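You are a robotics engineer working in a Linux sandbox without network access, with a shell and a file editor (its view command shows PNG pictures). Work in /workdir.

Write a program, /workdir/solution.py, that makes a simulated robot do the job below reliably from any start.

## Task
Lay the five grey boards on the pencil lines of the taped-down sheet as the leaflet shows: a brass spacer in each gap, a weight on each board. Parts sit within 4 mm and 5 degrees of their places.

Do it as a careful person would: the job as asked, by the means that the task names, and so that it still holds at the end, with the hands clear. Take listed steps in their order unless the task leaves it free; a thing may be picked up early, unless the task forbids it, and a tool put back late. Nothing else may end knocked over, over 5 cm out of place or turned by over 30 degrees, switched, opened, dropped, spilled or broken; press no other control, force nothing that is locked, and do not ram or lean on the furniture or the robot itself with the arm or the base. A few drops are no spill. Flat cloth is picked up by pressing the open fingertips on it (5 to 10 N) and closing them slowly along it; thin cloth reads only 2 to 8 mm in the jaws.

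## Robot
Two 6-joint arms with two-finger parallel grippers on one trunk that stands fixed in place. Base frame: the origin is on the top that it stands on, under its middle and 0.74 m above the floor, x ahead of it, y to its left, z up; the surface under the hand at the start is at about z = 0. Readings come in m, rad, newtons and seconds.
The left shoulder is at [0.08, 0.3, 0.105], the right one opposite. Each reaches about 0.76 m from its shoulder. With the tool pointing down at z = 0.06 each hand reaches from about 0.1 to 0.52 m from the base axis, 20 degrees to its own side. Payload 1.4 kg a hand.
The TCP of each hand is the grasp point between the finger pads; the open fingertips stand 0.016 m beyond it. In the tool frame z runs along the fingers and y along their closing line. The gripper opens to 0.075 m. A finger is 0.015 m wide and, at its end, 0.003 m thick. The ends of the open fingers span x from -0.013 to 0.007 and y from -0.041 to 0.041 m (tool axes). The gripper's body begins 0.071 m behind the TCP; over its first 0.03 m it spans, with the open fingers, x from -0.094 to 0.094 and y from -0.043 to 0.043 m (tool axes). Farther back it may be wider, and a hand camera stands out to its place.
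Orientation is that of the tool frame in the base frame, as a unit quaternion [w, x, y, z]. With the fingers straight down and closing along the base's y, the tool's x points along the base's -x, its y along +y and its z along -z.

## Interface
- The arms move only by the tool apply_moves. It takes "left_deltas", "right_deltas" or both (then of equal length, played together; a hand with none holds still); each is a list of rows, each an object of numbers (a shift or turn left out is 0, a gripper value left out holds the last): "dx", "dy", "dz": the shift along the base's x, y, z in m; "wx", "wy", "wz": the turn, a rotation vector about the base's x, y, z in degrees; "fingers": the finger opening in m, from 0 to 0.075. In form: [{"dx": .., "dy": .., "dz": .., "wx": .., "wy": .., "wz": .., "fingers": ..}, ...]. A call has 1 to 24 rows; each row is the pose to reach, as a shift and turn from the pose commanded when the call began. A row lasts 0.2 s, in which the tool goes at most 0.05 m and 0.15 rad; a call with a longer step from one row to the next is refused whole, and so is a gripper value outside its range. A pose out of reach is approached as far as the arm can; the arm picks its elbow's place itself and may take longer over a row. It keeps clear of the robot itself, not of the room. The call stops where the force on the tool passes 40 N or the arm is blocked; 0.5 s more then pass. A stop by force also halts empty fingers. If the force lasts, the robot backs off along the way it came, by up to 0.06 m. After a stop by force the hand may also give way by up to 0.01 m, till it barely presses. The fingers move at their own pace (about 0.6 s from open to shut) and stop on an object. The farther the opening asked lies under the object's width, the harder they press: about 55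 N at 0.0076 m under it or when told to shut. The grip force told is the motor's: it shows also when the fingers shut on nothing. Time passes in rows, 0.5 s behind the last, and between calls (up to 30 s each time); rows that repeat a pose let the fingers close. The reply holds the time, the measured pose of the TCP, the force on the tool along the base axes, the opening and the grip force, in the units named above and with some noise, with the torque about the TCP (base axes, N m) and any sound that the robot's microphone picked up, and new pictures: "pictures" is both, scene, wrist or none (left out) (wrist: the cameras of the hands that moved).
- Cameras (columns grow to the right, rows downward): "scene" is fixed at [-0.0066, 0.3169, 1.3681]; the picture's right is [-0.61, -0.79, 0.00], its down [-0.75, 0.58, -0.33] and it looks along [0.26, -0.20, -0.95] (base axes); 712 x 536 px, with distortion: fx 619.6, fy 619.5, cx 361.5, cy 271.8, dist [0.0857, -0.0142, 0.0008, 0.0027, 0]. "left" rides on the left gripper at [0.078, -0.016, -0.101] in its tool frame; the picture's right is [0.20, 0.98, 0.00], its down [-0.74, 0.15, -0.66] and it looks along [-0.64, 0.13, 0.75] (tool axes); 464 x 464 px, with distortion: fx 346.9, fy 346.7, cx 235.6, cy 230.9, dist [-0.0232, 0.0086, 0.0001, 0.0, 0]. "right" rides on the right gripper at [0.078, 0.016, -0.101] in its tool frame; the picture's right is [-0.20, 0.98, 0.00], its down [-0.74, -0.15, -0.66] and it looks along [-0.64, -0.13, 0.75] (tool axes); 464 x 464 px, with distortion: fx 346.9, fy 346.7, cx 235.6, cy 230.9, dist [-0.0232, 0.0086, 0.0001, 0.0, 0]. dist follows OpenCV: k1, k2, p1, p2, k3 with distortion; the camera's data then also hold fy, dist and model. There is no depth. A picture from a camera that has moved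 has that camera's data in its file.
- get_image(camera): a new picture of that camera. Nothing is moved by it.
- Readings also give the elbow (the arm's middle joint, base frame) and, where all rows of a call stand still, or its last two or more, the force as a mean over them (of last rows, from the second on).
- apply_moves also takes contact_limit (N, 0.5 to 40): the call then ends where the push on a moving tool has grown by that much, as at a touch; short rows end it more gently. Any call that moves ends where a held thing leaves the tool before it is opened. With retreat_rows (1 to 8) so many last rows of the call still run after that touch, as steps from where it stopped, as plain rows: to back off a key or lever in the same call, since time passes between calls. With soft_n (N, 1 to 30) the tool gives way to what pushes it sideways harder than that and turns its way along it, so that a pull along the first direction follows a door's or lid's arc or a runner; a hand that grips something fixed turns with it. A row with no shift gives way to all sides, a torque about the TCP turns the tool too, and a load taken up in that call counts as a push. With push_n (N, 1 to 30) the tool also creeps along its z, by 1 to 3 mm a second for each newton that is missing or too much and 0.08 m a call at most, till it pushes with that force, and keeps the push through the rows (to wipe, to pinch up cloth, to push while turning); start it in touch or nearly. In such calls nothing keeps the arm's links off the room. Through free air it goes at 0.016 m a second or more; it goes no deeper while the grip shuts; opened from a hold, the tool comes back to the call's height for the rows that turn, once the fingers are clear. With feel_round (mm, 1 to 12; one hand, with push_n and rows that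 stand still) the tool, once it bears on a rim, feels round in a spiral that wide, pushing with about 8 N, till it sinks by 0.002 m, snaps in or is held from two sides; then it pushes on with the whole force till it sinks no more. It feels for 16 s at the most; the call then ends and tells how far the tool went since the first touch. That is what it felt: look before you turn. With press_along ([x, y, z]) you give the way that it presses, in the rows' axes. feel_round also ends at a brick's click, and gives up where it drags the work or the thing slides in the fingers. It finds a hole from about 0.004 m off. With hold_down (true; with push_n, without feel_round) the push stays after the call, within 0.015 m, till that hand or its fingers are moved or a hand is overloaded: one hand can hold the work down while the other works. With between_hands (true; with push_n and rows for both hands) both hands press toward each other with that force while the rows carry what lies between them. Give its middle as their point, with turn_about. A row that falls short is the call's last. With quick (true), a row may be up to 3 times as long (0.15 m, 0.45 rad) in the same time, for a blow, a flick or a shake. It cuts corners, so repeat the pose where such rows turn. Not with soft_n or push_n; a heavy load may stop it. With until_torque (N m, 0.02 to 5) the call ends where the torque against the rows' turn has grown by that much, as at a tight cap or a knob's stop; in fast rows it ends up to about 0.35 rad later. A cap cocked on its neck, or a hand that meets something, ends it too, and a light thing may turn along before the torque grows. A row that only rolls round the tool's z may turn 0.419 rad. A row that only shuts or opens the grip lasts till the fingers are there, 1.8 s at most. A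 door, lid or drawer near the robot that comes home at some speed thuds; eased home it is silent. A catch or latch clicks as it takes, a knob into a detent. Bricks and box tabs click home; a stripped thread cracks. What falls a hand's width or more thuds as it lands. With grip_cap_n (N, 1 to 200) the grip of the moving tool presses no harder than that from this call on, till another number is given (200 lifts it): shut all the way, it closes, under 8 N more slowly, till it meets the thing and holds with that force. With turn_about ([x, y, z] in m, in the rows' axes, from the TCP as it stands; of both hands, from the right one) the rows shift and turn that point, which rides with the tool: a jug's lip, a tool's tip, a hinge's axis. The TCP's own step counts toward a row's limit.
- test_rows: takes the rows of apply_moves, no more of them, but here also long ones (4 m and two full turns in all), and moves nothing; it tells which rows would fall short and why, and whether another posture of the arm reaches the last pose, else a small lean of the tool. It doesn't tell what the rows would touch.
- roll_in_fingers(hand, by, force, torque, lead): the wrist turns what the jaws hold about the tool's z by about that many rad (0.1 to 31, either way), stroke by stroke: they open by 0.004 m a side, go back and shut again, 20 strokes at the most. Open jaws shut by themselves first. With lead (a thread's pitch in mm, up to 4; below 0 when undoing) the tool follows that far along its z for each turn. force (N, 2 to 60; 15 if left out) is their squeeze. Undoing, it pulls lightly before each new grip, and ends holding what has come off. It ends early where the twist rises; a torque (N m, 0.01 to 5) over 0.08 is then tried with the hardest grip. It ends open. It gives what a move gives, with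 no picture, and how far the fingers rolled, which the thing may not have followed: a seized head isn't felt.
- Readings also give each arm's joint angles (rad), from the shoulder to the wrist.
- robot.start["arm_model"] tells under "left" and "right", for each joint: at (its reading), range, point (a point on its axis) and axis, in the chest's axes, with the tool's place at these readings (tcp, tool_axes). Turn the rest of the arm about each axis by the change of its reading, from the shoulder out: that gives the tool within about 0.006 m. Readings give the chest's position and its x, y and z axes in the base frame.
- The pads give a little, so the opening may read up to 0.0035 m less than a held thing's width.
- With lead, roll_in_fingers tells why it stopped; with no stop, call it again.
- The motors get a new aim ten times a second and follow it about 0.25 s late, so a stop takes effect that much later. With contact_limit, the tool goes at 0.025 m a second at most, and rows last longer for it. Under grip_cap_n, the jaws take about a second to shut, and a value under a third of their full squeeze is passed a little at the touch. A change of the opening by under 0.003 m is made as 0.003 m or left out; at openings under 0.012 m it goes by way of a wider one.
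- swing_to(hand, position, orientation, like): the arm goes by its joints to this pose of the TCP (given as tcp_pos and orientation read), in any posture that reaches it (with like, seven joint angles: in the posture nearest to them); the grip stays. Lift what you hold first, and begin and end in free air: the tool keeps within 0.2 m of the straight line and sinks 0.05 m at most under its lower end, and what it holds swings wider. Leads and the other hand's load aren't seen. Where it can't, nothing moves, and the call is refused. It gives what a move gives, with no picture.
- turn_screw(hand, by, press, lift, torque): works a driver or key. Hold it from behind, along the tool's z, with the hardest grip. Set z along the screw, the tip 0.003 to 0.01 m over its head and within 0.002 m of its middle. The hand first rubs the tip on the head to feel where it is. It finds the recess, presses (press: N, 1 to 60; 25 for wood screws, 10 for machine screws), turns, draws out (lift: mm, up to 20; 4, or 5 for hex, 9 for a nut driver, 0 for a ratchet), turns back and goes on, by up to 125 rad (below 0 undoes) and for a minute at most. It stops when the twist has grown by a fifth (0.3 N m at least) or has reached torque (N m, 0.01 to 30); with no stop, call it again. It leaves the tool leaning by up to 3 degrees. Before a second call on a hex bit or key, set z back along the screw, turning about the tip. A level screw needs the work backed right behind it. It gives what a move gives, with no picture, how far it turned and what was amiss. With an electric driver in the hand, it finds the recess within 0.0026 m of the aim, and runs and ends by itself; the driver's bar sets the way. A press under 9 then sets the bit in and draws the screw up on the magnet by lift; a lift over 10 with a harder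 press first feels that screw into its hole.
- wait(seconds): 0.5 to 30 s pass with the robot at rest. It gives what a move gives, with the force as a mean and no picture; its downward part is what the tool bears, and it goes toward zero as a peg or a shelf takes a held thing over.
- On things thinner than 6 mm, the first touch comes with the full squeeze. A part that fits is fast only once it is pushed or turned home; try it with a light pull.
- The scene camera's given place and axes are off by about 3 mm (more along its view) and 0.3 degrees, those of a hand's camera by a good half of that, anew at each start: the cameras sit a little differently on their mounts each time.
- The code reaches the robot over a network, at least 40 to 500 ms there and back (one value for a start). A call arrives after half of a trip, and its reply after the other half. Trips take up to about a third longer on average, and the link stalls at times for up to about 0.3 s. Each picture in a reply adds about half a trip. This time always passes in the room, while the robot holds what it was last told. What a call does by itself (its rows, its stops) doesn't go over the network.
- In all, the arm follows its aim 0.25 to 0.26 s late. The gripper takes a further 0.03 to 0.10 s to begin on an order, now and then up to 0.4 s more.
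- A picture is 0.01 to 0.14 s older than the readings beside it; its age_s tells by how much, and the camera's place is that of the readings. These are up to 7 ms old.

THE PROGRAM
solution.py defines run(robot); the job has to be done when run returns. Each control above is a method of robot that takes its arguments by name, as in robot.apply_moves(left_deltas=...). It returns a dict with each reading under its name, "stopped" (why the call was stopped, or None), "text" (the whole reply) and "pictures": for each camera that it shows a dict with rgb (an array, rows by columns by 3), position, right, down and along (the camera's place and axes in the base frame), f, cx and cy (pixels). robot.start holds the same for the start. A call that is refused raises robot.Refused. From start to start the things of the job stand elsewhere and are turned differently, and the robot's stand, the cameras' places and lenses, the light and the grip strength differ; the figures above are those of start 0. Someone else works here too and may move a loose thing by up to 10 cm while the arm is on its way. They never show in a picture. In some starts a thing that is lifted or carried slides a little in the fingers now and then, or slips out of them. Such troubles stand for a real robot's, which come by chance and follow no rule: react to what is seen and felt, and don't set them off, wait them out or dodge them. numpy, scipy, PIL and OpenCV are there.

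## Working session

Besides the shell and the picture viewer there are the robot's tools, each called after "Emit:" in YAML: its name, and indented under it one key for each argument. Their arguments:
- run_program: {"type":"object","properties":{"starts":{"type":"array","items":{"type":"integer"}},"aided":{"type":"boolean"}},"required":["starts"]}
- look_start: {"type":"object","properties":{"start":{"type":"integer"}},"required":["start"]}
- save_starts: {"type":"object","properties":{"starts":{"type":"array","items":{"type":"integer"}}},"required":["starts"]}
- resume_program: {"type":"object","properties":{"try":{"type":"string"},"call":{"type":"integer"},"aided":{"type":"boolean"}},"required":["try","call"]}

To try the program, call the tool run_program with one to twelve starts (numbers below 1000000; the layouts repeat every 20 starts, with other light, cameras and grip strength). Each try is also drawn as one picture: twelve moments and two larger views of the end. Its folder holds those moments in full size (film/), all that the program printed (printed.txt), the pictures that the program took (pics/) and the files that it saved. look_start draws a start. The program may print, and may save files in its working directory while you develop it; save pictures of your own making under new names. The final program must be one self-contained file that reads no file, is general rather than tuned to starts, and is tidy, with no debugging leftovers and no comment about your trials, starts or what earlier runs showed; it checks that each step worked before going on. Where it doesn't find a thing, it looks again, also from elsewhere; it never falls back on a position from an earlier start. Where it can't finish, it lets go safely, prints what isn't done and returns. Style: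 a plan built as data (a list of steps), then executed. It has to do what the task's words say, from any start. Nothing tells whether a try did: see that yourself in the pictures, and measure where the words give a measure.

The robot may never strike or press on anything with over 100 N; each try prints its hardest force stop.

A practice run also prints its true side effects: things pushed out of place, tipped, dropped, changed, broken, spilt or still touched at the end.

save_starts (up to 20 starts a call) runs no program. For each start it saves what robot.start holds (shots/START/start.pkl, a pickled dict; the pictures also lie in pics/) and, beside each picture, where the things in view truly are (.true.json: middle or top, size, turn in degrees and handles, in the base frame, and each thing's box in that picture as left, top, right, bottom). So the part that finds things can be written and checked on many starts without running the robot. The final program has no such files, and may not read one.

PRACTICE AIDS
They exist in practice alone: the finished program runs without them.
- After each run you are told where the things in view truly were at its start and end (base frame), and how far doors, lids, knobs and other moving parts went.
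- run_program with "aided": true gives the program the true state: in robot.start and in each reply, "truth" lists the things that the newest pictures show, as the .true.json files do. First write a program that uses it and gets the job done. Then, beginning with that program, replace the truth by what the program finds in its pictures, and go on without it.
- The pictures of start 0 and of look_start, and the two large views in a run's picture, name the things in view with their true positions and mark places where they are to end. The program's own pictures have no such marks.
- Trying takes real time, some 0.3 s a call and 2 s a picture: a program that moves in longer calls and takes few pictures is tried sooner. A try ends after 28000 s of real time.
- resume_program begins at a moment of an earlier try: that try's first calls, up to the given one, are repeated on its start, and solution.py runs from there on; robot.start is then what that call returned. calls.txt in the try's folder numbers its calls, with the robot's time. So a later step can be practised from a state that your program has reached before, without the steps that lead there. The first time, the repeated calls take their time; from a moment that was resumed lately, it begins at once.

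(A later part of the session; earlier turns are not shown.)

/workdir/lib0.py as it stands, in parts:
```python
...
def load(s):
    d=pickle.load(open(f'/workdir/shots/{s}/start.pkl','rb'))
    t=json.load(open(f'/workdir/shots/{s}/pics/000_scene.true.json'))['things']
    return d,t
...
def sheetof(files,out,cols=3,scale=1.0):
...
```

View /workdir/v/s.png

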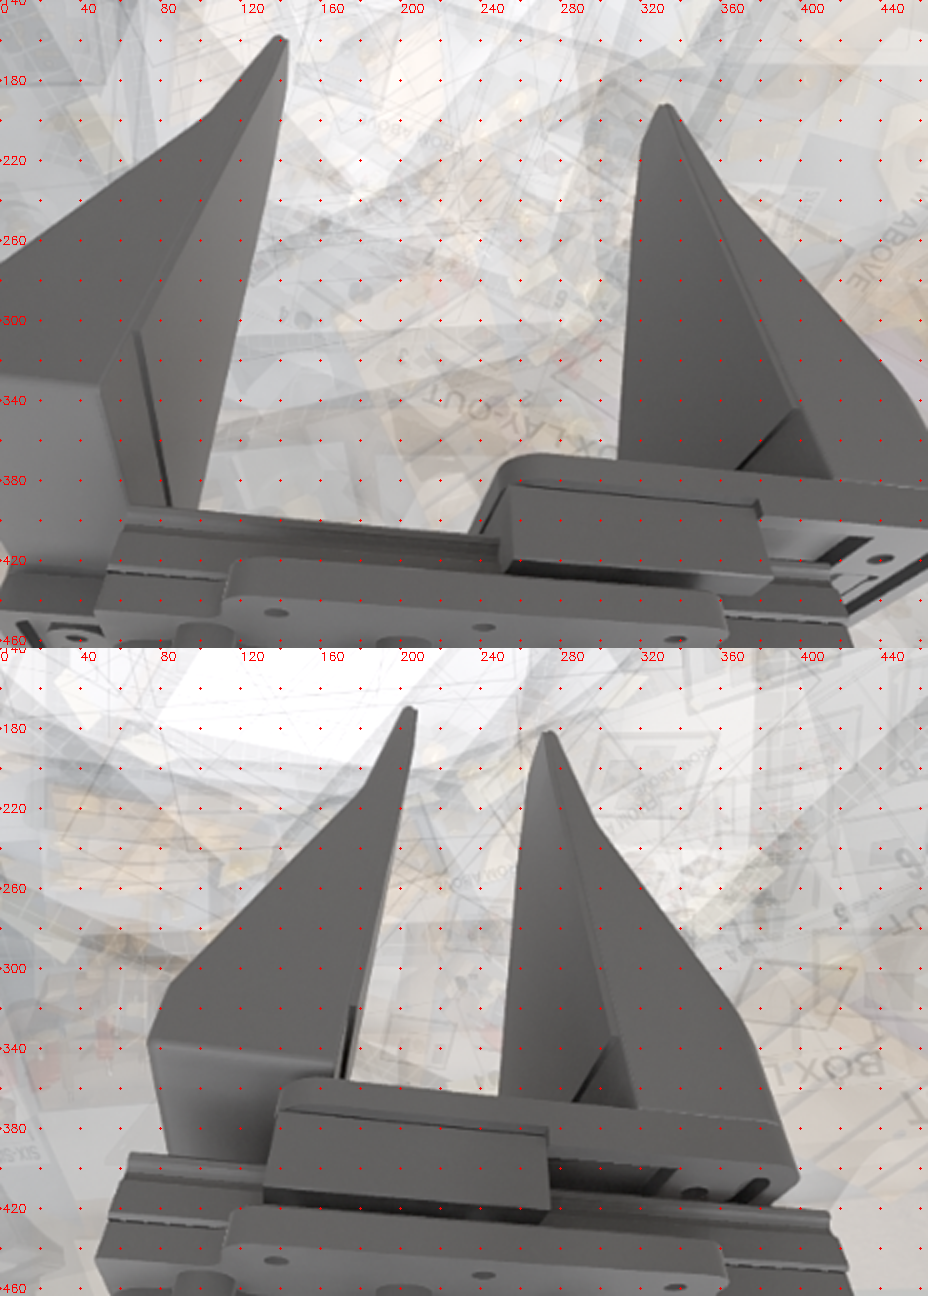

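```bash
cd /workdir && ls && cat base.py && cat vis0.py && cat lib0.py && cat mk.sh sh.py
```

```text
a1.py
a10.py
a2.py
a3.py
a4.py
a5.py
a6.py
a7.py
a8.py
a9.py
base.py
cal0.py
e1.py
e2.py
e3.py
e4.py
kin.py
lib0.py
mk.sh
pics
runs
sh.py
shots
solution.py
start0
v
vis0.py
import numpy as np, cv2, pickle, json
from scipy.spatial.transform import Rotation as Rot
np.set_printoptions(precision=4,suppress=True,linewidth=170)
def qR(q): return Rot.from_quat([q[1],q[2],q[3],q[0]]).as_matrix()
def Rq(R):
    q=Rot.from_matrix(R).as_quat(); return [float(q[3]),float(q[0]),float(q[1]),float(q[2])]
DOWN=np.diag([-1.,1,-1])
def rv(v): return cv2.Rodrigues(np.array(v,float))[0]
def vr(R): return Rot.from_matrix(R).as_rotvec()
def Rz(d): return rv([0,0,np.radians(d)])
def Ry(d): return rv([0,np.radians(d),0])
def Rx(d): return rv([np.radians(d),0,0])
SG={'left':1,'right':-1}
LO=np.array([-2.583,-1.536,0.035,-1.536,0.035,-2.059]); HI=np.array([3.019,2.059,3.054,1.536,3.107,2.059])
OFF=np.array([0.044,0,0.1663])
def fk(h,q):
    s=SG[h]; A=rv([0,0,-s*q[0]]); 
    p=np.array([0.06,0.3*s,0.105])+A@[0.02,0,0]
    B=A@rv([0,q[1],0]); p=p+B@[0,0,0.264]
    B=B@rv([0,q[2]-np.pi/2,0]); p=p+B@[0.245,0,0.06]
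    B=B@rv([0,q[3]-np.pi/2,0]); p=p+B@[0,0,-0.074]
    R=B@rv([s*(q[4]-np.pi/2),0,0])@rv([0,0,s*q[5]])@DOWN
    return p+R@OFF,R
def ik(h,p,R,margin=0.03):
    s=SG[h]; W=np.array(p)-R@OFF-[0.06,0.3*s,0.105]
    a=np.arctan2(W[1],W[0]); M=rv([0,0,-a])@R@DOWN
    phi=np.arctan2(M[0,2],M[2,2]); b=np.arcsin(np.clip(-M[1,2],-1,1)); c=np.arctan2(M[1,0],M[1,1])
    r=np.hypot(W[0],W[1])-0.02+0.074*np.sin(phi); z=W[2]+0.074*np.cos(phi)
    L1=0.264; L2=np.hypot(0.245,0.06); d=np.hypot(r,z)
    if d>L1+L2-0.004: return None
    q1=np.arctan2(r,z)-np.arccos(np.clip((L1*L1+d*d-L2*L2)/(2*L1*d),-1,1))
    q2=np.arccos(np.clip((d*d-L1*L1-L2*L2)/(2*L1*L2),-1,1))+np.arctan2(0.06,0.245)
    q=np.array([-s*a,q1,q2,phi+np.pi-q1-q2,np.pi/2+s*b,s*c])
    return q if np.all((q>LO+margin)&(q<HI-margin)) else None
def q6(r,h): return np.array(r[h+'_joint angles'])[[0,1,3,4,5,6]]
class Bot:
    def __init__(s,robot,quiet=False):
        s.r=robot; s.last=robot.start; s.log=[]; s.quiet=quiet
        s.cmd={h:s.pose(h) for h in SG}
    def pose(s,h): return np.array(s.last[h+'_tcp_pos']),qR(s.last[h+'_orientation'])
    def rec(s,r,tag=''):
        s.last=r; s.log.append((tag,dict(r))); return r
    def rows(s,h,poses,fingers=None,tag='',**kw):
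        p0,R0=s.cmd[h]; rows=[]
        for p,R in poses:
            row=dict(zip(('dx','dy','dz','wx','wy','wz'),map(float,np.r_[p-p0,np.degrees(vr(R@R0.T))])))
            if fingers is not None: row['fingers']=fingers
            rows.append(row)
        r=s.rec(s.r.apply_moves(**{h+'_deltas':rows},**kw),tag)
        s.cmd[h]=poses[-1] if not r['stopped'] else s.pose(h)
        r['cmd']=s.log[-1][1]['cmd']=poses[-1]
        pp,RR=s.pose(h); p,R=poses[-1]
        if not s.quiet: print(tag,h[0],np.round(p,4),'err',np.round((pp-p)*1000,1),np.round(np.degrees(vr(RR@R.T)),1),'F',r.get(h+'_mean force',r[h+'_ft_force']),'w',r[h+'_width'],r[h+'_gripper_force'],r['stopped'] or '',[v for k,v in r.items() if 'reach' in k or 'sound' in k] or '')
        return r
    def move(s,h,p,R,fingers=None,step=0.04,hold=2,joint=False,tag='',**kw):
        p=np.array(p,float); p0,R0=s.cmd[h]; d=p-p0; w=vr(R@R0.T)
        q1=ik(h,p,R); assert q1 is not None,('unreachable',p,R)
        n=max(1,int(np.ceil(max(np.linalg.norm(d)/step,np.linalg.norm(w)/0.13))))
        poses=[(p0+d*i/n,rv(w*i/n)@R0) for i in range(1,n+1)]
        if joint or any(ik(h,*x,0.01) is None for x in poses):
            q0=ik(h,p0,R0,-0.1)
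            while True:
                poses=[fk(h,q0+(q1-q0)*i/n) for i in range(1,n+1)]
                if all(np.linalg.norm(a[0]-b[0])<=step*1.1 and np.linalg.norm(vr(a[1]@b[1].T))<0.14 for a,b in zip([(p0,R0)]+poses,poses)): break
                n+=1
        poses+=[poses[-1]]*hold
        while len(poses)>24:
            s.rows(h,poses[:20],fingers); poses=poses[20:]
        return s.rows(h,poses,fingers,tag,**kw)
    def dump(s,n='log.pkl'): pickle.dump(s.log,open(n,'wb'))
CAMP={'left':np.array([0.078,-0.016,-0.101]),'right':np.array([0.078,0.016,-0.101])}
def aim(h,tgt,d,az,el,ray=(-0.5,0,0.866),roll=0):
    """tool pose whose camera sees tgt from distance d, looking toward azimuth az, el below level"""
    ray=np.array(ray)/np.linalg.norm(ray); tilt=90-el-np.degrees(np.arctan2(-ray[0],ray[2]))
    R=Rz(az)@Ry(-tilt)@DOWN@rv(ray*np.radians(roll))
    return np.array(tgt)-d*(R@ray)-R@CAMP[h],R
def safe(b,h,p,R,zmin=0.13,**kw):
    p0,R0=b.cmd[h]
    def up(p,R):
        if p[2]>=zmin: return p,R
        for t in range(0,40,5):
            a=np.degrees(np.arctan2(p[1]-0.3*SG[h],p[0]-0.06)); R2=Rz(a)@Ry(-t)@Rz(-a)@R; p2=np.r_[p[:2],zmin]
            if ik(h,p2,R2) is not None: return p2,R2
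    if ik(h,p,R) is None: print('unreach',p); return
    b.move(h,*up(p0,R0),hold=0); b.move(h,*up(p,R),hold=0,joint=True)
    return b.move(h,p,R,**kw)
def calviews(b,h,c,n,rng):
    k=0
    while k<n:
        base=np.array([0.06,0.3*SG[h]]); az=np.degrees(np.arctan2(*(c[:2]-base)[::-1]))
        R=Rz(az)@Ry(-rng.uniform(-10,45))@Rx(rng.uniform(-20,20))@Rz(rng.uniform(-100,100))@DOWN
        tgt=c+np.r_[rng.uniform(-0.05,0.05,2),0]
        look=R@np.array([-0.5,0,0.87]); d=rng.uniform(0.2,0.3)
        p=tgt-d*look-R@[0.078,0,-0.101]
        if p[2]<0.09 or p[0]>c[0]+0.1 or look[2]>-0.55 or ik(h,p,R,0.08) is None or abs(p[1]-c[1])>0.18: continue
        p0,R0=b.cmd[h]; q0=ik(h,p0,R0,-.1); q1=ik(h,p,R)
        if min(fk(h,q0+(q1-q0)*u)[0][2] for u in np.linspace(0,1,12))<0.08: continue
        b.move(h,p,R,joint=True,pictures='wrist',tag='cal',fingers=[0.075,0.05,0.025,0.0][k%4],hold=3)
        k+=1
from scipy.optimize import least_squares
def T4(R,p):
    T=np.eye(4); T[:3,:3]=R; T[:3,3]=p; return T
def inv(T): return T4(T[:3,:3].T,-T[:3,:3].T@T[:3,3])
def ap(T,P): return np.asarray(P)@T[:3,:3].T+T[:3,3]
def camT(p):
    U,_,V=np.linalg.svd(np.array([p['right'],p['down'],p['along']]).T); return T4(U@V,p['position'])
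def pix(p,q):
    z=np.maximum(q[...,2],1e-3); x=np.clip(q[...,0]/z,-1.6,1.6); y=np.clip(q[...,1]/z,-1.6,1.6)
    k1,k2,p1,p2,k3=p['dist']; r2=x*x+y*y
    d=1+k1*r2+k2*r2*r2+k3*r2**3
    return np.stack([(x*d+2*p1*x*y+p2*(r2+2*x*x))*p['f']+p['cx'],(y*d+p1*(r2+2*y*y)+2*p2*x*y)*p['fy']+p['cy']],-1)
def samp(im,uv):
    sh=uv.shape[:-1]; u=uv.reshape(-1,2)
    from scipy.ndimage import map_coordinates
    return map_coordinates(im,[u[:,1],u[:,0]],order=1,mode='nearest').reshape(sh)
def rect(cx,cy,a,b): 
    c=np.array([[cx-a,cy-b,0],[cx+a,cy-b,0],[cx+a,cy+b,0],[cx-a,cy+b,0]]); return [(c[i],c[(i+1)%4]) for i in range(4)]
def lines(g=0.006,e=0.00025):
    return rect(0,0,.065+e,.055+e)+rect(0,.08+g,.065+e,.025+e)+rect(0,-.08-g,.065+e,.025+e)+rect(.09+g,0,.025+e,.055+e)+rect(-.09-g,0,.025+e,.055+e)
def pts(segs,ds=0.003,N=None):
    P=[];D=[]
    for k,(a,b) in enumerate(segs):
        L=np.linalg.norm(b-a); n=max(2,int(L/ds)) if N is None else N[k]; u=np.linspace(0.04,0.96,n)
        P.append(a+u[:,None]*(b-a)); D.append(np.tile((b-a)/L,(n,1)))
    return np.vstack(P),np.vstack(D)
NS=[int(np.linalg.norm(b-a)/0.003) for a,b in lines()]
def step(T,x,piv):
    R=rv(x[:3]); return T4(R,piv-R@piv+x[3:])@T
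def fit_sheet(p,T0,verbose=False):
    g=np.log(cv2.GaussianBlur(p['rgb'].astype(np.float32).mean(2),(0,0),0.7)+5)
    cl=cv2.morphologyEx(g,cv2.MORPH_CLOSE,np.ones((7,7)))
    white=cl>np.percentile(cl,90)-0.7
    white=cv2.erode(white.astype(np.uint8),np.ones((7,7)))>0
    rid=(cl-g)*white
    dt=cv2.distanceTransform((rid<0.07).astype(np.uint8),cv2.DIST_L2,5)
    P,D=pts(lines(),N=NS); rng=np.random.default_rng(0); best=[]
    piv=np.array([0,0,0.13]); Ps=P[::3]
    def ok(uv): 
        m=(uv>3).all(-1)&(uv<460).all(-1); return m&(samp(white.astype(np.float32),uv)>0.5)
    gy,gx=np.gradient(cv2.GaussianBlur(dt,(0,0),1))
    for t in range(40):
        T=step(T0,np.r_[rng.normal(0,0.04,3),rng.normal(0,0.005,3)]*(t>0),piv)
        for s in (20,12,8,5,4,3,2,2,1.5,1.5):
            q=ap(T,Ps); uv=pix(p,q); m=ok(uv)
            if m.sum()<20: break
            d=samp(dt,uv); n=np.stack([samp(gx,uv),samp(gy,uv)],-1)
            J=jac(p,q,n,piv); w=m/(1+(d/s)**2)**2
            x=np.linalg.solve((J.T*w)@J+np.diag([1/0.02**2]*3+[1/0.003**2]*3)*s,-(J.T*w)@d); T=step(T,x,piv)
        uv=pix(p,ap(T,P)); m=ok(uv); d=samp(dt,uv)
        best.append(((m*(np.exp(-d*d/2)-0.4)).sum(),t,T))
    best.sort(reverse=True); T=best[0][2]
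    for it in range(6):
        q=ap(T,P); uv=pix(p,q); t=pix(p,ap(T,P+D*1e-3))-uv; t/=np.linalg.norm(t,axis=1)[:,None]+1e-9; n=t[:,::-1]*[1,-1]
        o=np.arange(-2.5,2.51,0.25); pr=np.mean([samp(g,uv[:,None]+o[:,None]*n[:,None]+k*t[:,None]) for k in(-2,-1,0,1,2)],0)
        dep=np.minimum(pr[:,:1],pr[:,-1:])-pr; w=np.maximum(dep-0.3*dep.max(1,keepdims=True),0)
        d=(w*o).sum(1)/(w.sum(1)+1e-9); m=ok(uv)&(dep.max(1)>0.03)
        J=jac(p,q,n,piv); w=m/(1+(d/0.5)**2)
        x=np.linalg.solve((J.T*w)@J+1e-3*np.eye(6),(J.T*w)@d); T=step(T,x,piv)
    return T,dict(m=m,uv=uv+n*d[:,None],n=n,rms=np.sqrt(np.mean(d[m]**2)),frac=m.sum()/ok(uv).sum())
def jac(p,q,n,piv):
    z=q[:,2]; a=np.stack([n[:,0]/z,n[:,1]/z,-(n[:,0]*q[:,0]+n[:,1]*q[:,1])/z**2],-1)*p['f']
    return np.hstack([np.cross(q-piv,a),a])
import pickle, json, numpy as np, cv2
def load(s):
    d=pickle.load(open(f'/workdir/shots/{s}/start.pkl','rb'))
    t=json.load(open(f'/workdir/shots/{s}/pics/000_scene.true.json'))['things']
    return d,t
def proj(p,P):
    P=np.asarray(P,float)
    R=np.array([p['right'],p['down'],p['along']])
    q=(P-p['position'])@R.T
    x=q[...,0]/q[...,2]; y=q[...,1]/q[...,2]
    k1,k2,p1,p2,k3=p['dist']; r2=x*x+y*y
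    d=1+k1*r2+k2*r2*r2+k3*r2**3
    xd=x*d+2*p1*x*y+p2*(r2+2*x*x); yd=y*d+p1*(r2+2*y*y)+2*p2*x*y
    return np.stack([xd*p['f']+p['cx'],yd*p['fy']+p['cy']],-1)
def ortho(p,z=0,x0=0.05,x1=0.8,y0=-0.6,y1=0.6,res=0.001):
    xs=np.arange(x1,x0,-res); ys=np.arange(y1,y0,-res)
    X,Y=np.meshgrid(xs,ys,indexing='ij')
    uv=proj(p,np.stack([X,Y,np.full_like(X,z)],-1)).astype(np.float32)
    return cv2.remap(p['rgb'],uv[...,0],uv[...,1],cv2.INTER_CUBIC)
def save(n,im): cv2.imwrite(n,np.ascontiguousarray(im[...,::-1]))
def sheetof(files,out,cols=3,scale=1.0):
    ims=[cv2.imread(f) if isinstance(f,str) else f[...,::-1].copy() for f in files]
    h=max(i.shape[0] for i in ims); w=max(i.shape[1] for i in ims)
    res=[]
    for f,i in zip(files,ims):
        c=np.zeros((h,w,3),np.uint8); c[:i.shape[0],:i.shape[1]]=i
        if isinstance(f,str): cv2.putText(c,f.split('/')[-1][:-4],(4,16),0,0.55,(0,0,255),2)
        res.append(c)
    while len(res)%cols: res.append(np.zeros((h,w,3),np.uint8))
    im=np.vstack([np.hstack(res[i:i+cols]) for i in range(0,len(res),cols)])
    if scale!=1: im=cv2.resize(im,None,fx=scale,fy=scale,interpolation=cv2.INTER_AREA if scale<1 else cv2.INTER_CUBIC)
    cv2.imwrite(out,im)
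#!/bin/bash
cat base.py "$@" > solution.py
import sys
from lib0 import *
cols=int(sys.argv[1]); sc=float(sys.argv[2])
sheetof(sys.argv[3:],'/workdir/v/s.png',cols,sc)
```

```bash
cd /workdir && cat a9.py && cat a3.py && cat e4.py && cat cal0.py
```

```text
exec(open('cal0.py').read())
src=open('a3.py').read(); exec(src[src.index('def chain'):src.index('for f in F:')])
sets=[]
for run in ('006_start9','006_start7','006_start24','004_start0'):
    F0=pickle.load(open(f'runs/{run}/fits.pkl','rb')); L=pickle.load(open(f'runs/{run}/log.pkl','rb'))
    for h in SG:
        F=[f for f in F0 if f['h']==h and f['i']['rms']<(0.16 if '006' in run else 1)]
        if '004' in run: F=[f for f in pickle.load(open(f'runs/{run}/fits2.pkl','rb')) if f['h']==h]
        for f in F:
            f['q']=ik(h,f['Tt'][:3,3],f['Tt'][:3,:3],-.1); f['tau']=grav(h,f['q']); f['dq']=ik(h,*f['cmd'])-f['q']
            f['S']=T4(np.eye(3),[round((f['S'][0,3]-.372)/.05)*.05+.372,round((f['S'][1,3]-.008)/.05)*.05+.008,0.0135])
        sets.append((run,h,F))
pickle.dump(sets,open('v/sets.pkl','wb'))
blocks=dict(off=(6,0.05),camr=(3,0.003),camt=(3,0.002),base=(3,0.02),tilt=(2,0.01),flex=(6,0.005),bl=(6,0.005),dir=(6,0.003),toolr=(3,0.02),scale=(6,0.01))
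def res(v,h,F):
    o=[]
    for f in F:
        dq=v['off']+v['flex']*f['tau']+v['bl']*np.tanh(f['tau']/0.05)+v['dir']*np.tanh(f['dq']/0.001)+v['scale']*(f['q']-[0.5,0.5,1.5,1,1.57,0])
        p,R=fk(h,f['q']+dq); B=np.array([0.06,0.3*SG[h],0]); Q=rv(np.r_[v['tilt'],0])
        C=T4(Q@R,Q@(p-B)+B+v['base'])@T4(rv(v['camr']+v['toolr']*[1,1,0]),v['camt'])@inv(f['Tt'])@f['C']
        E=inv(C)@f['S']@inv(f['T']); o.append(np.r_[ap(E,[0,0,0.15])*1000-[0,0,150],np.degrees(vr(E[:3,:3]))*4])
    return np.array(o)
def unpack(x,use):
    v={};i=0
    for k,(n,s) in blocks.items():
        if k in use: v[k]=x[i:i+n]*s; i+=n
        else: v[k]=np.zeros(n)
    return v
B=['off','camr','camt','base']
for extra in ([],['tilt'],['flex'],['bl'],['dir'],['toolr'],['scale'],['tilt','flex','bl','dir']):
    use=B+extra; n=sum(blocks[k][0] for k in use); print(extra)
    for run,h,F in sets[:6]:
        o=least_squares(lambda x:np.r_[res(unpack(x,use),h,F).ravel()/0.5,x],np.zeros(n),max_nfev=8); v=unpack(o.x,use)
        print('  ',run[4:],h[0],'rms %.2f'%np.sqrt((res(v,h,F)**2).mean()),' '.join(k+str((v[k]*(1000 if k in('base','camt') else 57.3)).round(2)) for k in (['off','base']+extra if len(extra)!=1 else extra)).replace('  ',' '))
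exec(open('base.py').read()); exec(open('vis0.py').read())
import sys
F=pickle.load(open(sys.argv[1]+'/fits2.pkl','rb'))
def chain(h,q):
    s=SG[h]; A=rv([0,0,-s*q[0]]); P=[];X=[]
    p=np.array([0.06,0.3*s,0.105]); P.append(p); X.append([0,0,-s]); p=p+A@[0.02,0,0]; P.append(p); X.append(A[:,1])
    B=A@rv([0,q[1],0]); p=p+B@[0,0,0.264]; P.append(p); X.append(A[:,1])
    B=B@rv([0,q[2]-np.pi/2,0]); p=p+B@[0.245,0,0.06]; P.append(p); X.append(A[:,1])
    B=B@rv([0,q[3]-np.pi/2,0]); p=p+B@[0,0,-0.074]; P.append(p); X.append(s*B[:,0])
    R=B@rv([s*(q[4]-np.pi/2),0,0])@rv([0,0,s*q[5]])@DOWN; P.append(p); X.append(-s*R[:,2])
    return np.array(P),np.array(X),p+R@OFF,R
def grav(h,q):
    P,X,t,R=chain(h,q)
    M=[(1.4,(P[1]+P[2])/2,1),(1.0,(P[2]+P[3])/2,2),(0.45,(P[3]+P[4])/2,3),(0.4,P[4],4),(0.7,P[5]+R@[0.012,0,0.07],5)]
    return np.array([sum(np.cross(c-P[j],[0,0,-9.81*m])@X[j] for m,c,k in M if k>=j) for j in range(6)])
for f in F:
    f['tau']=grav(f['h'],f['q']); f['TC']=inv(T4(*fk(f['h'],f['q'])[::-1]))@f['C']; f['dq']=ik(f['h'],*f['cmd'])-f['q']
def model(x,f,use):
    h=f['h']; v=x[4:].reshape(2,-1)[int(h=='right')]
    dq=v[:6]+v[6:12]*f['tau']*use[0]+v[12:18]*np.tanh(f['tau']/0.05)*use[1]+v[24:30]*np.tanh(f['dq']/0.001)*use[2]
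    p,R=fk(h,f['q']+dq); return T4(R,p)@T4(rv(v[18:21]),v[21:24])@f['TC']
sig=np.r_[[0.05,0.05,0.02,0.02],np.tile(np.r_[[0.05]*6,[0.01]*6,[0.01]*6,[0.003]*3,[0.002]*3,[0.01]*6],2)]
def res(x,use):
    S=T4(rv([0,0,x[3]]),F[0]['S'][:3,3]+x[:3]); o=[]
    for f in F:
        E=inv(model(x,f,use))@S@inv(f['T']); o.append(np.r_[ap(E,[0,0,0.15])*1000-[0,0,150],np.degrees(vr(E[:3,:3]))*3])
    return np.array(o)
for use in ((0,0,0),(1,0,0),(0,1,0),(1,1,0),(1,1,1)):
    o=least_squares(lambda x:np.r_[res(x,use).ravel()/0.3,x/sig],np.zeros(len(sig)),x_scale=sig)
    r=res(o.x,use); print(use,'rms mm',np.sqrt((r**2).mean(0))/[1,1,1,3,3,3],'sheet',F[0]['S'][:3,3]+o.x[:3],np.degrees(o.x[3]))
    for v in o.x[4:].reshape(2,-1): print('  off',np.degrees(v[:6]).round(2),'flex',np.degrees(v[6:12]).round(2),'bl',np.degrees(v[12:18]).round(2),'\n      cam',np.degrees(v[18:21]).round(2),v[21:24]*1000,'dir',np.degrees(v[24:]).round(2))
def run(robot):
    b=Bot(robot,quiet=True)
    t=[x for x in robot.start['truth'] if x['name']=='grey floor board'][0]['centre']
    c=np.array([t[0]-0.143,t[1]+0.358,0.0135])
    rng=np.random.default_rng(int(1000*c[1]))
    home=lambda h:b.move(h,[0.16,0.48*SG[h],0.2],Rz(60*SG[h])@Ry(-15)@DOWN,joint=True)
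    for h in SG:
        p,R=b.cmd[h]; a=np.degrees(np.arctan2(p[1]-0.3*SG[h],p[0]-0.06)); b.move(h,p+[0,0,0.08],Rz(a)@Ry(-15)@Rz(-a)@R); home(h)
    def clear(h,q):
        p,R=fk(h,q)
        P=p+np.array([[0,0,0.016],[0.1,0,-0.1],[-0.1,0.04,-0.07],[-0.1,-0.04,-0.07],[-0.044,0,-0.2]])@R.T
        over=(np.abs(P[:,:2]-c[:2])<0.17).all(1)
        return (P[:,2]>np.where(over,0.05,0.15)).all() and not ((P[:,0]>c[0]+0.12+0.4*P[:,2])&(P[:,1]>c[1]-0.27)).any() and (P[:,0]<c[0]+0.33).all() and (np.hypot(P[:,0],P[:,1])>0.15).all() and (P[:,1]*SG[h]>-0.3).all() and (np.abs(P[:,1])<0.62).all() and not ((P[:,1]<c[1]-0.6)&(P[:,0]>c[0]+0.1)).any()
    for h in SG:
        n=0; far=0
        for it in range(400000):
            q=rng.uniform(LO+0.1,HI-0.1); q[0]=rng.uniform(-0.7,1.8); q[4]=rng.uniform(0.8,2.35)
            p,R=fk(h,q)
            if R[2,2]>-0.45 or p[2]>0.32 or p[2]<0.05: continue
            v=R.T@(c-p)-CAMP[h]; d=np.linalg.norm(v)
            if v@[-0.42,0,0.907]/d<0.97 or d>0.5 or d<0.17 or -(R@v)[2]/d<0.45: continue
            if d>0.35 and n%2: continue
            q0=ik(h,*b.cmd[h],-.1)
            if ik(h,p,R) is None or np.abs(ik(h,p,R)-q).max()>1e-3 or not all(clear(h,q0+(q-q0)*u) for u in np.linspace(0.1,1,14)): continue
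            b.move(h,p,R,joint=True,pictures='wrist',tag='cal',fingers=[0.075,0.05,0.025,0.0][n%4],hold=3); n+=1
            if n==30: break
        print(h,n)
        safe(b,h,[c[0]-0.05,c[1],0.2],Rz(-40*SG[h])@Ry(-35)@DOWN,zmin=0.2)
        if h=='left': safe(b,h,*aim(h,[c[0]+0.22,c[1]-0.07,0.045],0.18,-10,42,ray=(-0.3,0,0.95)),zmin=0.05,pictures='wrist',tag='leaflet',fingers=0.075); b.move(h,[c[0]-0.05,c[1],0.2],Rz(-40*SG[h])@Ry(-35)@DOWN)
        home(h)
    if abs(c[1]-0.058)<0.01:
        safe(b,'right',*aim('right',c+[0,0.02,0.05],0.3,60,50,ray=(-0.35,0,0.93)),fingers=0.075,zmin=0.2)
        for R in (Rz(-40)@Ry(-55)@Rz(-90)@DOWN,Rz(-40)@Ry(-55)@Rz(90)@DOWN,Rz(-40)@Ry(-35)@DOWN,Rz(-60)@Ry(-40)@Rz(40)@DOWN,Rz(-60)@Ry(-30)@Rz(-40)@DOWN):
            safe(b,'left',c+[0.02,-0.01,0.075],R,zmin=0.06,fingers=0.04)
            b.move('right',*b.cmd['right'],pictures='wrist',tag='grip')
    b.dump()
exec(open('base.py').read()); exec(open('vis0.py').read())
def calibrate(run):
    F=pickle.load(open(run+'/fits.pkl','rb'))
    def rd(h,r):
        C=camT(r['pictures'][h]); Tt=T4(qR(r[h+'_orientation']),r[h+'_tcp_pos']); return C,Tt,ik(h,Tt[:3,3],Tt[:3,:3],-.1)
    def model(x,h,C,Tt,q):
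        v=x[4:].reshape(2,-1)[int(h=='right')]; p,R=fk(h,q+v[:6]); return T4(R,p)@T4(rv(v[6:9]),v[9:12])@inv(Tt)@C,T4(R,p)
    sig=np.r_[[0.05,0.05,0.02,0.02],np.tile(np.r_[[0.01,0.01,0.01,0.04,0.04,0.06],[0.003]*3,[0.0015]*3],2)]
    for f in F: f['q']=ik(f['h'],f['Tt'][:3,3],f['Tt'][:3,:3],-.1)
    def res(x):
        S=T4(rv([0,0,x[3]]),F[0]['S'][:3,3]+x[:3]); o=[]
        for f in F:
            E=inv(model(x,f['h'],f['C'],f['Tt'],f['q'])[0])@S@inv(f['T']); o.append(np.r_[ap(E,[0,0,0.15])*1000-[0,0,150],np.degrees(vr(E[:3,:3]))*4])
        return np.r_[np.ravel(o)/0.6,x/sig]
    x=least_squares(res,np.zeros(len(sig)),x_scale=sig).x
    S=T4(rv([0,0,x[3]]),F[0]['S'][:3,3]+x[:3])
    L=pickle.load(open(run+'/log.pkl','rb')); V=[]
    for t,r in L:
        for h,p in r.get('pictures',{}).items():
            if h=='scene': continue
            C,Tt=model(x,h,*rd(h,r)); o='left' if h=='right' else 'right'
            v=x[4:].reshape(2,-1)[int(o=='right')]; po,Ro=fk(o,ik(o,np.array(r[o+'_tcp_pos']),qR(r[o+'_orientation']),-.1)+v[:6])
            V.append(dict(tag=t,h=h,p=p,C=C,tool=Tt,w=r[h+'_width'],other=T4(Ro,po),wo=r[o+'_width'],r=r))
    return S,V,x
def box(c,s):
    k=np.array([[i,j,l] for i in(-1,1) for j in(-1,1) for l in(-1,1)]); P=np.array(c)+k*np.array(s)/2
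    return [(P[a],P[b]) for a in range(8) for b in range(a) if np.abs(k[a]-k[b]).sum()==2]
def circ(r,z,n=24):
    a=np.linspace(0,2*np.pi,n+1); P=np.stack([r*np.cos(a),r*np.sin(a),0*a+z],-1); return list(zip(P[:-1],P[1:]))
def crop(v,T,segs,half=60,z=4,ctr=(0,0,0),gain=1.5,col=(255,0,0)):
    M=inv(v['C'])@T; c=pix(v['p'],ap(M,ctr)); x0,y0=(c-half).round()
    A=np.array([[z,0,(-x0+.5)*z-.5],[0,z,(-y0+.5)*z-.5]]); im=cv2.warpAffine(v['p']['rgb'],A,(2*half*z,2*half*z),flags=cv2.INTER_CUBIC)
    im=(255*(im/255.)**(1/gain)).astype(np.uint8)
    for a,b in segs:
        u=pix(v['p'],ap(M,np.array([a,b])))@A[:,:2].T+A[:,2]; cv2.line(im,tuple((u[0]*16).astype(int)),tuple((u[1]*16).astype(int)),col,1,cv2.LINE_AA,4)
    return im
```

View /workdir/start0/pics/000_scene.png

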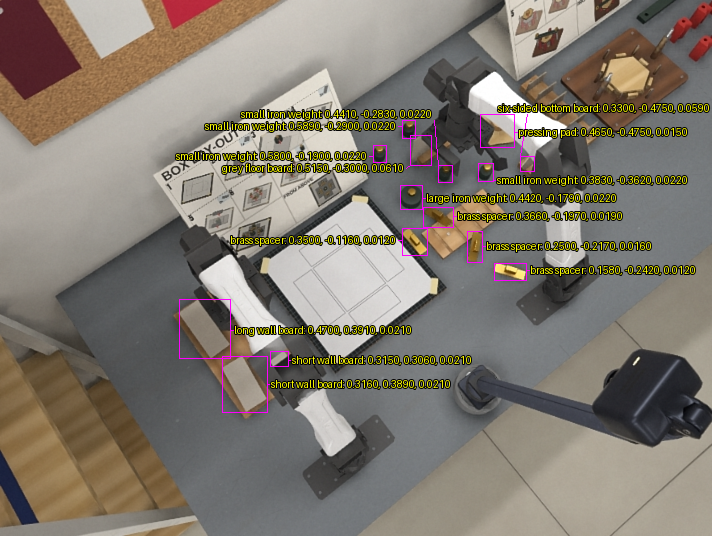

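```bash
cd /workdir && ls runs runs/*/ v | head -150; python3 -c "
import pickle
for r in ['003_start0','004_start0','005_start10','006_start9']:
    L=pickle.load(open(f'runs/{r}/log.pkl','rb'))
    print(r,[(i,t,list(x['pictures'])[0][0]) for i,(t,x) in enumerate(L) if x.get('pictures') and t!='cal'])
"; cat shots/0/pics/000_scene.true.json | head -c 5000
```

```text
runs:
002_start1
003_start0
004_start0
005_start10
006_start24
006_start7
006_start9

runs/002_start1/:
pics

runs/003_start0/:
calls.txt
film
film.png
log.pkl
pics
printed.txt
solution.py

runs/004_start0/:
calls.txt
film
film.png
fits.pkl
fits2.pkl
log.pkl
pics
printed.txt
solution.py

runs/005_start10/:
calls.txt
film
film.png
fits.pkl
fits2.pkl
log.pkl
pics
printed.txt
solution.py

runs/006_start24/:
calls.txt
film
film.png
fits.pkl
log.pkl
pics
printed.txt
solution.py

runs/006_start7/:
calls.txt
film
film.png
fits.pkl
log.pkl
pics
printed.txt
solution.py

runs/006_start9/:
calls.txt
film
film.png
fits.pkl
log.pkl
pics
printed.txt
solution.py

v:
c10.pkl
o0.png
o1.png
o2.png
o3.png
s.png
s2.png
sets.pkl
003_start0 [(1, '', 'l'), (2, '', 'l'), (3, '', 'l'), (4, '', 'l'), (5, '', 'l'), (6, '', 'l'), (7, '', 'l'), (10, '', 'r'), (11, '', 's')]
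004_start0 [(37, 'scene', 's')]
005_start10 [(18, 'rack', 'l'), (21, 'rack', 'l'), (24, 'rack', 'l'), (27, 'rack', 'l'), (40, 'side', 'r'), (43, 'side', 'r'), (46, 'side', 'r'), (49, 'side', 'r'), (52, 'flat', 'r'), (55, 'flat', 'r'), (58, 'flat', 'r'), (61, 'small', 'r'), (64, 'small', 'r'), (67, 'large', 'r'), (70, 'floor', 'r'), (73, 'floor', 'r'), (76, 'post', 'r'), (83, 'grip', 'r'), (87, 'grip', 'r'), (91, 'grip', 'r'), (92, 'grip', 'r'), (96, 'grip', 'r'), (100, 'grip', 'r'), (104, 'grip', 'r')]
006_start9 [(88, 'grip', 'r'), (93, 'grip', 'r'), (97, 'grip', 'r'), (101, 'grip', 'r'), (105, 'grip', 'r')]
{"time_s": 0.0, "things": [{"name": "grey floor board", "centre": [0.515, -0.3, 0.061], "size": [0.11, 0.13, 0.002], "yaw": 0.0, "tilt": 90, "foot_top_z": [0.006, 0.116], "box": [410, 135, 431, 165]}, {"name": "long wall board", "centre": [0.47, 0.391, 0.021], "size": [0.05, 0.13, 0.002], "yaw": -90.0, "tilt": 0, "foot_top_z": [0.02, 0.023], "box": [179, 299, 230, 358]}, {"name": "long wall board", "centre": [0.472, 0.3, 0.021], "size": [0.05, 0.13, 0.002], "yaw": -92.0, "tilt": 0, "foot_top_z": [0.02, 0.023]}, {"name": "short wall board", "centre": [0.316, 0.389, 0.021], "size": [0.05, 0.11, 0.002], "yaw": -95.0, "tilt": 0, "foot_top_z": [0.02, 0.023], "box": [222, 356, 267, 412]}, {"name": "short wall board", "centre": [0.315, 0.306, 0.021], "size": [0.05, 0.11, 0.002], "yaw": -92.0, "tilt": 0, "foot_top_z": [0.02, 0.023], "box": [270, 351, 288, 366]}, {"name": "brass spacer", "centre": [0.366, -0.197, 0.019], "size": [0.022, 0.07, 0.023], "yaw": 102.0, "tilt": 13, "foot_top_z": [0.0, 0.038], "box": [423, 207, 453, 227]}, {"name": "brass spacer", "centre": [0.35, -0.116, 0.012], "size": [0.022, 0.07, 0.023], "yaw": -90.0, "tilt": 0, "foot_top_z": [0.0, 0.023], "box":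 [402, 228, 427, 255]}, {"name": "brass spacer", "centre": [0.25, -0.217, 0.016], "size": [0.022, 0.07, 0.023], "yaw": -139.0, "tilt": 16, "foot_top_z": [-0.002, 0.034], "box": [467, 231, 482, 262]}, {"name": "brass spacer", "centre": [0.158, -0.242, 0.012], "size": [0.022, 0.07, 0.023], "yaw": 124.0, "tilt": 0, "foot_top_z": [0.0, 0.023], "box": [494, 263, 526, 280]}, {"name": "large iron weight", "centre": [0.442, -0.179, 0.022], "size": [0.052, 0.052, 0.044], "yaw": 1.0, "tilt": 0, "foot_top_z": [0.0, 0.044], "box": [400, 185, 422, 209]}, {"name": "small iron weight", "centre": [0.383, -0.362, 0.022], "size": [0.03, 0.03, 0.044], "yaw": 47.0, "tilt": 0, "foot_top_z": [0.0, 0.044], "box": [478, 163, 493, 181]}, {"name": "small iron weight", "centre": [0.58, -0.19, 0.022], "size": [0.03, 0.03, 0.044], "yaw": -31.0, "tilt": 0, "foot_top_z": [0.0, 0.044], "box": [373, 145, 386, 162]}, {"name": "small iron weight", "centre": [0.441, -0.283, 0.022], "size": [0.03, 0.03, 0.044], "yaw": -69.0, "tilt": 0, "foot_top_z": [0.0, 0.044], "box": [438, 165, 452, 182]}, {"name": "small iron weight", "centre": [0.589, -0.29, 0.022], "size": [0.03, 0.03, 0.044], "yaw": -124.0, "tilt": 0, "foot_top_z": [0.0, 0.044], "box": [402, 120, 415, 138]}, {"name": "six-sided bottom board", "centre": [0.33, -0.475, 0.059], "size": [0.106, 0.122, 0.003], "yaw": -180.0, "tilt": 90, "foot_top_z": [0.006, 0.112], "box": [520, 156, 534, 171]}, {"name": "pressing pad", "centre": [0.465, -0.475, 0.015], "size": [0.104, 0.12, 0.029], "yaw": -90.0, "tilt": 0, "foot_top_z": [0.0, 0.029], "box": [480, 114, 514, 147]}]}
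```

```bash
cd /workdir && python3 -c "
import pickle
from lib0 import *
L=pickle.load(open('runs/005_start10/log.pkl','rb'))
im=[list(L[i][1]['pictures'].values())[0]['rgb'] for i in (18,21,24,27,40,43,52,55,61,67,70,73)]
sheetof(im,'v/s.png',4)
L=pickle.load(open('runs/006_start9/log.pkl','rb'))
im=[list(x['pictures'].values())[0]['rgb'] for t,x in L if t=='grip' and x.get('pictures')]
im+=[list(x['pictures'].values())[0]['rgb'] for t,x in L if t=='cal' and x.get('pictures')][:3]
sheetof(im,'v/s2.png',4)
"
```

```text
(no output)
```

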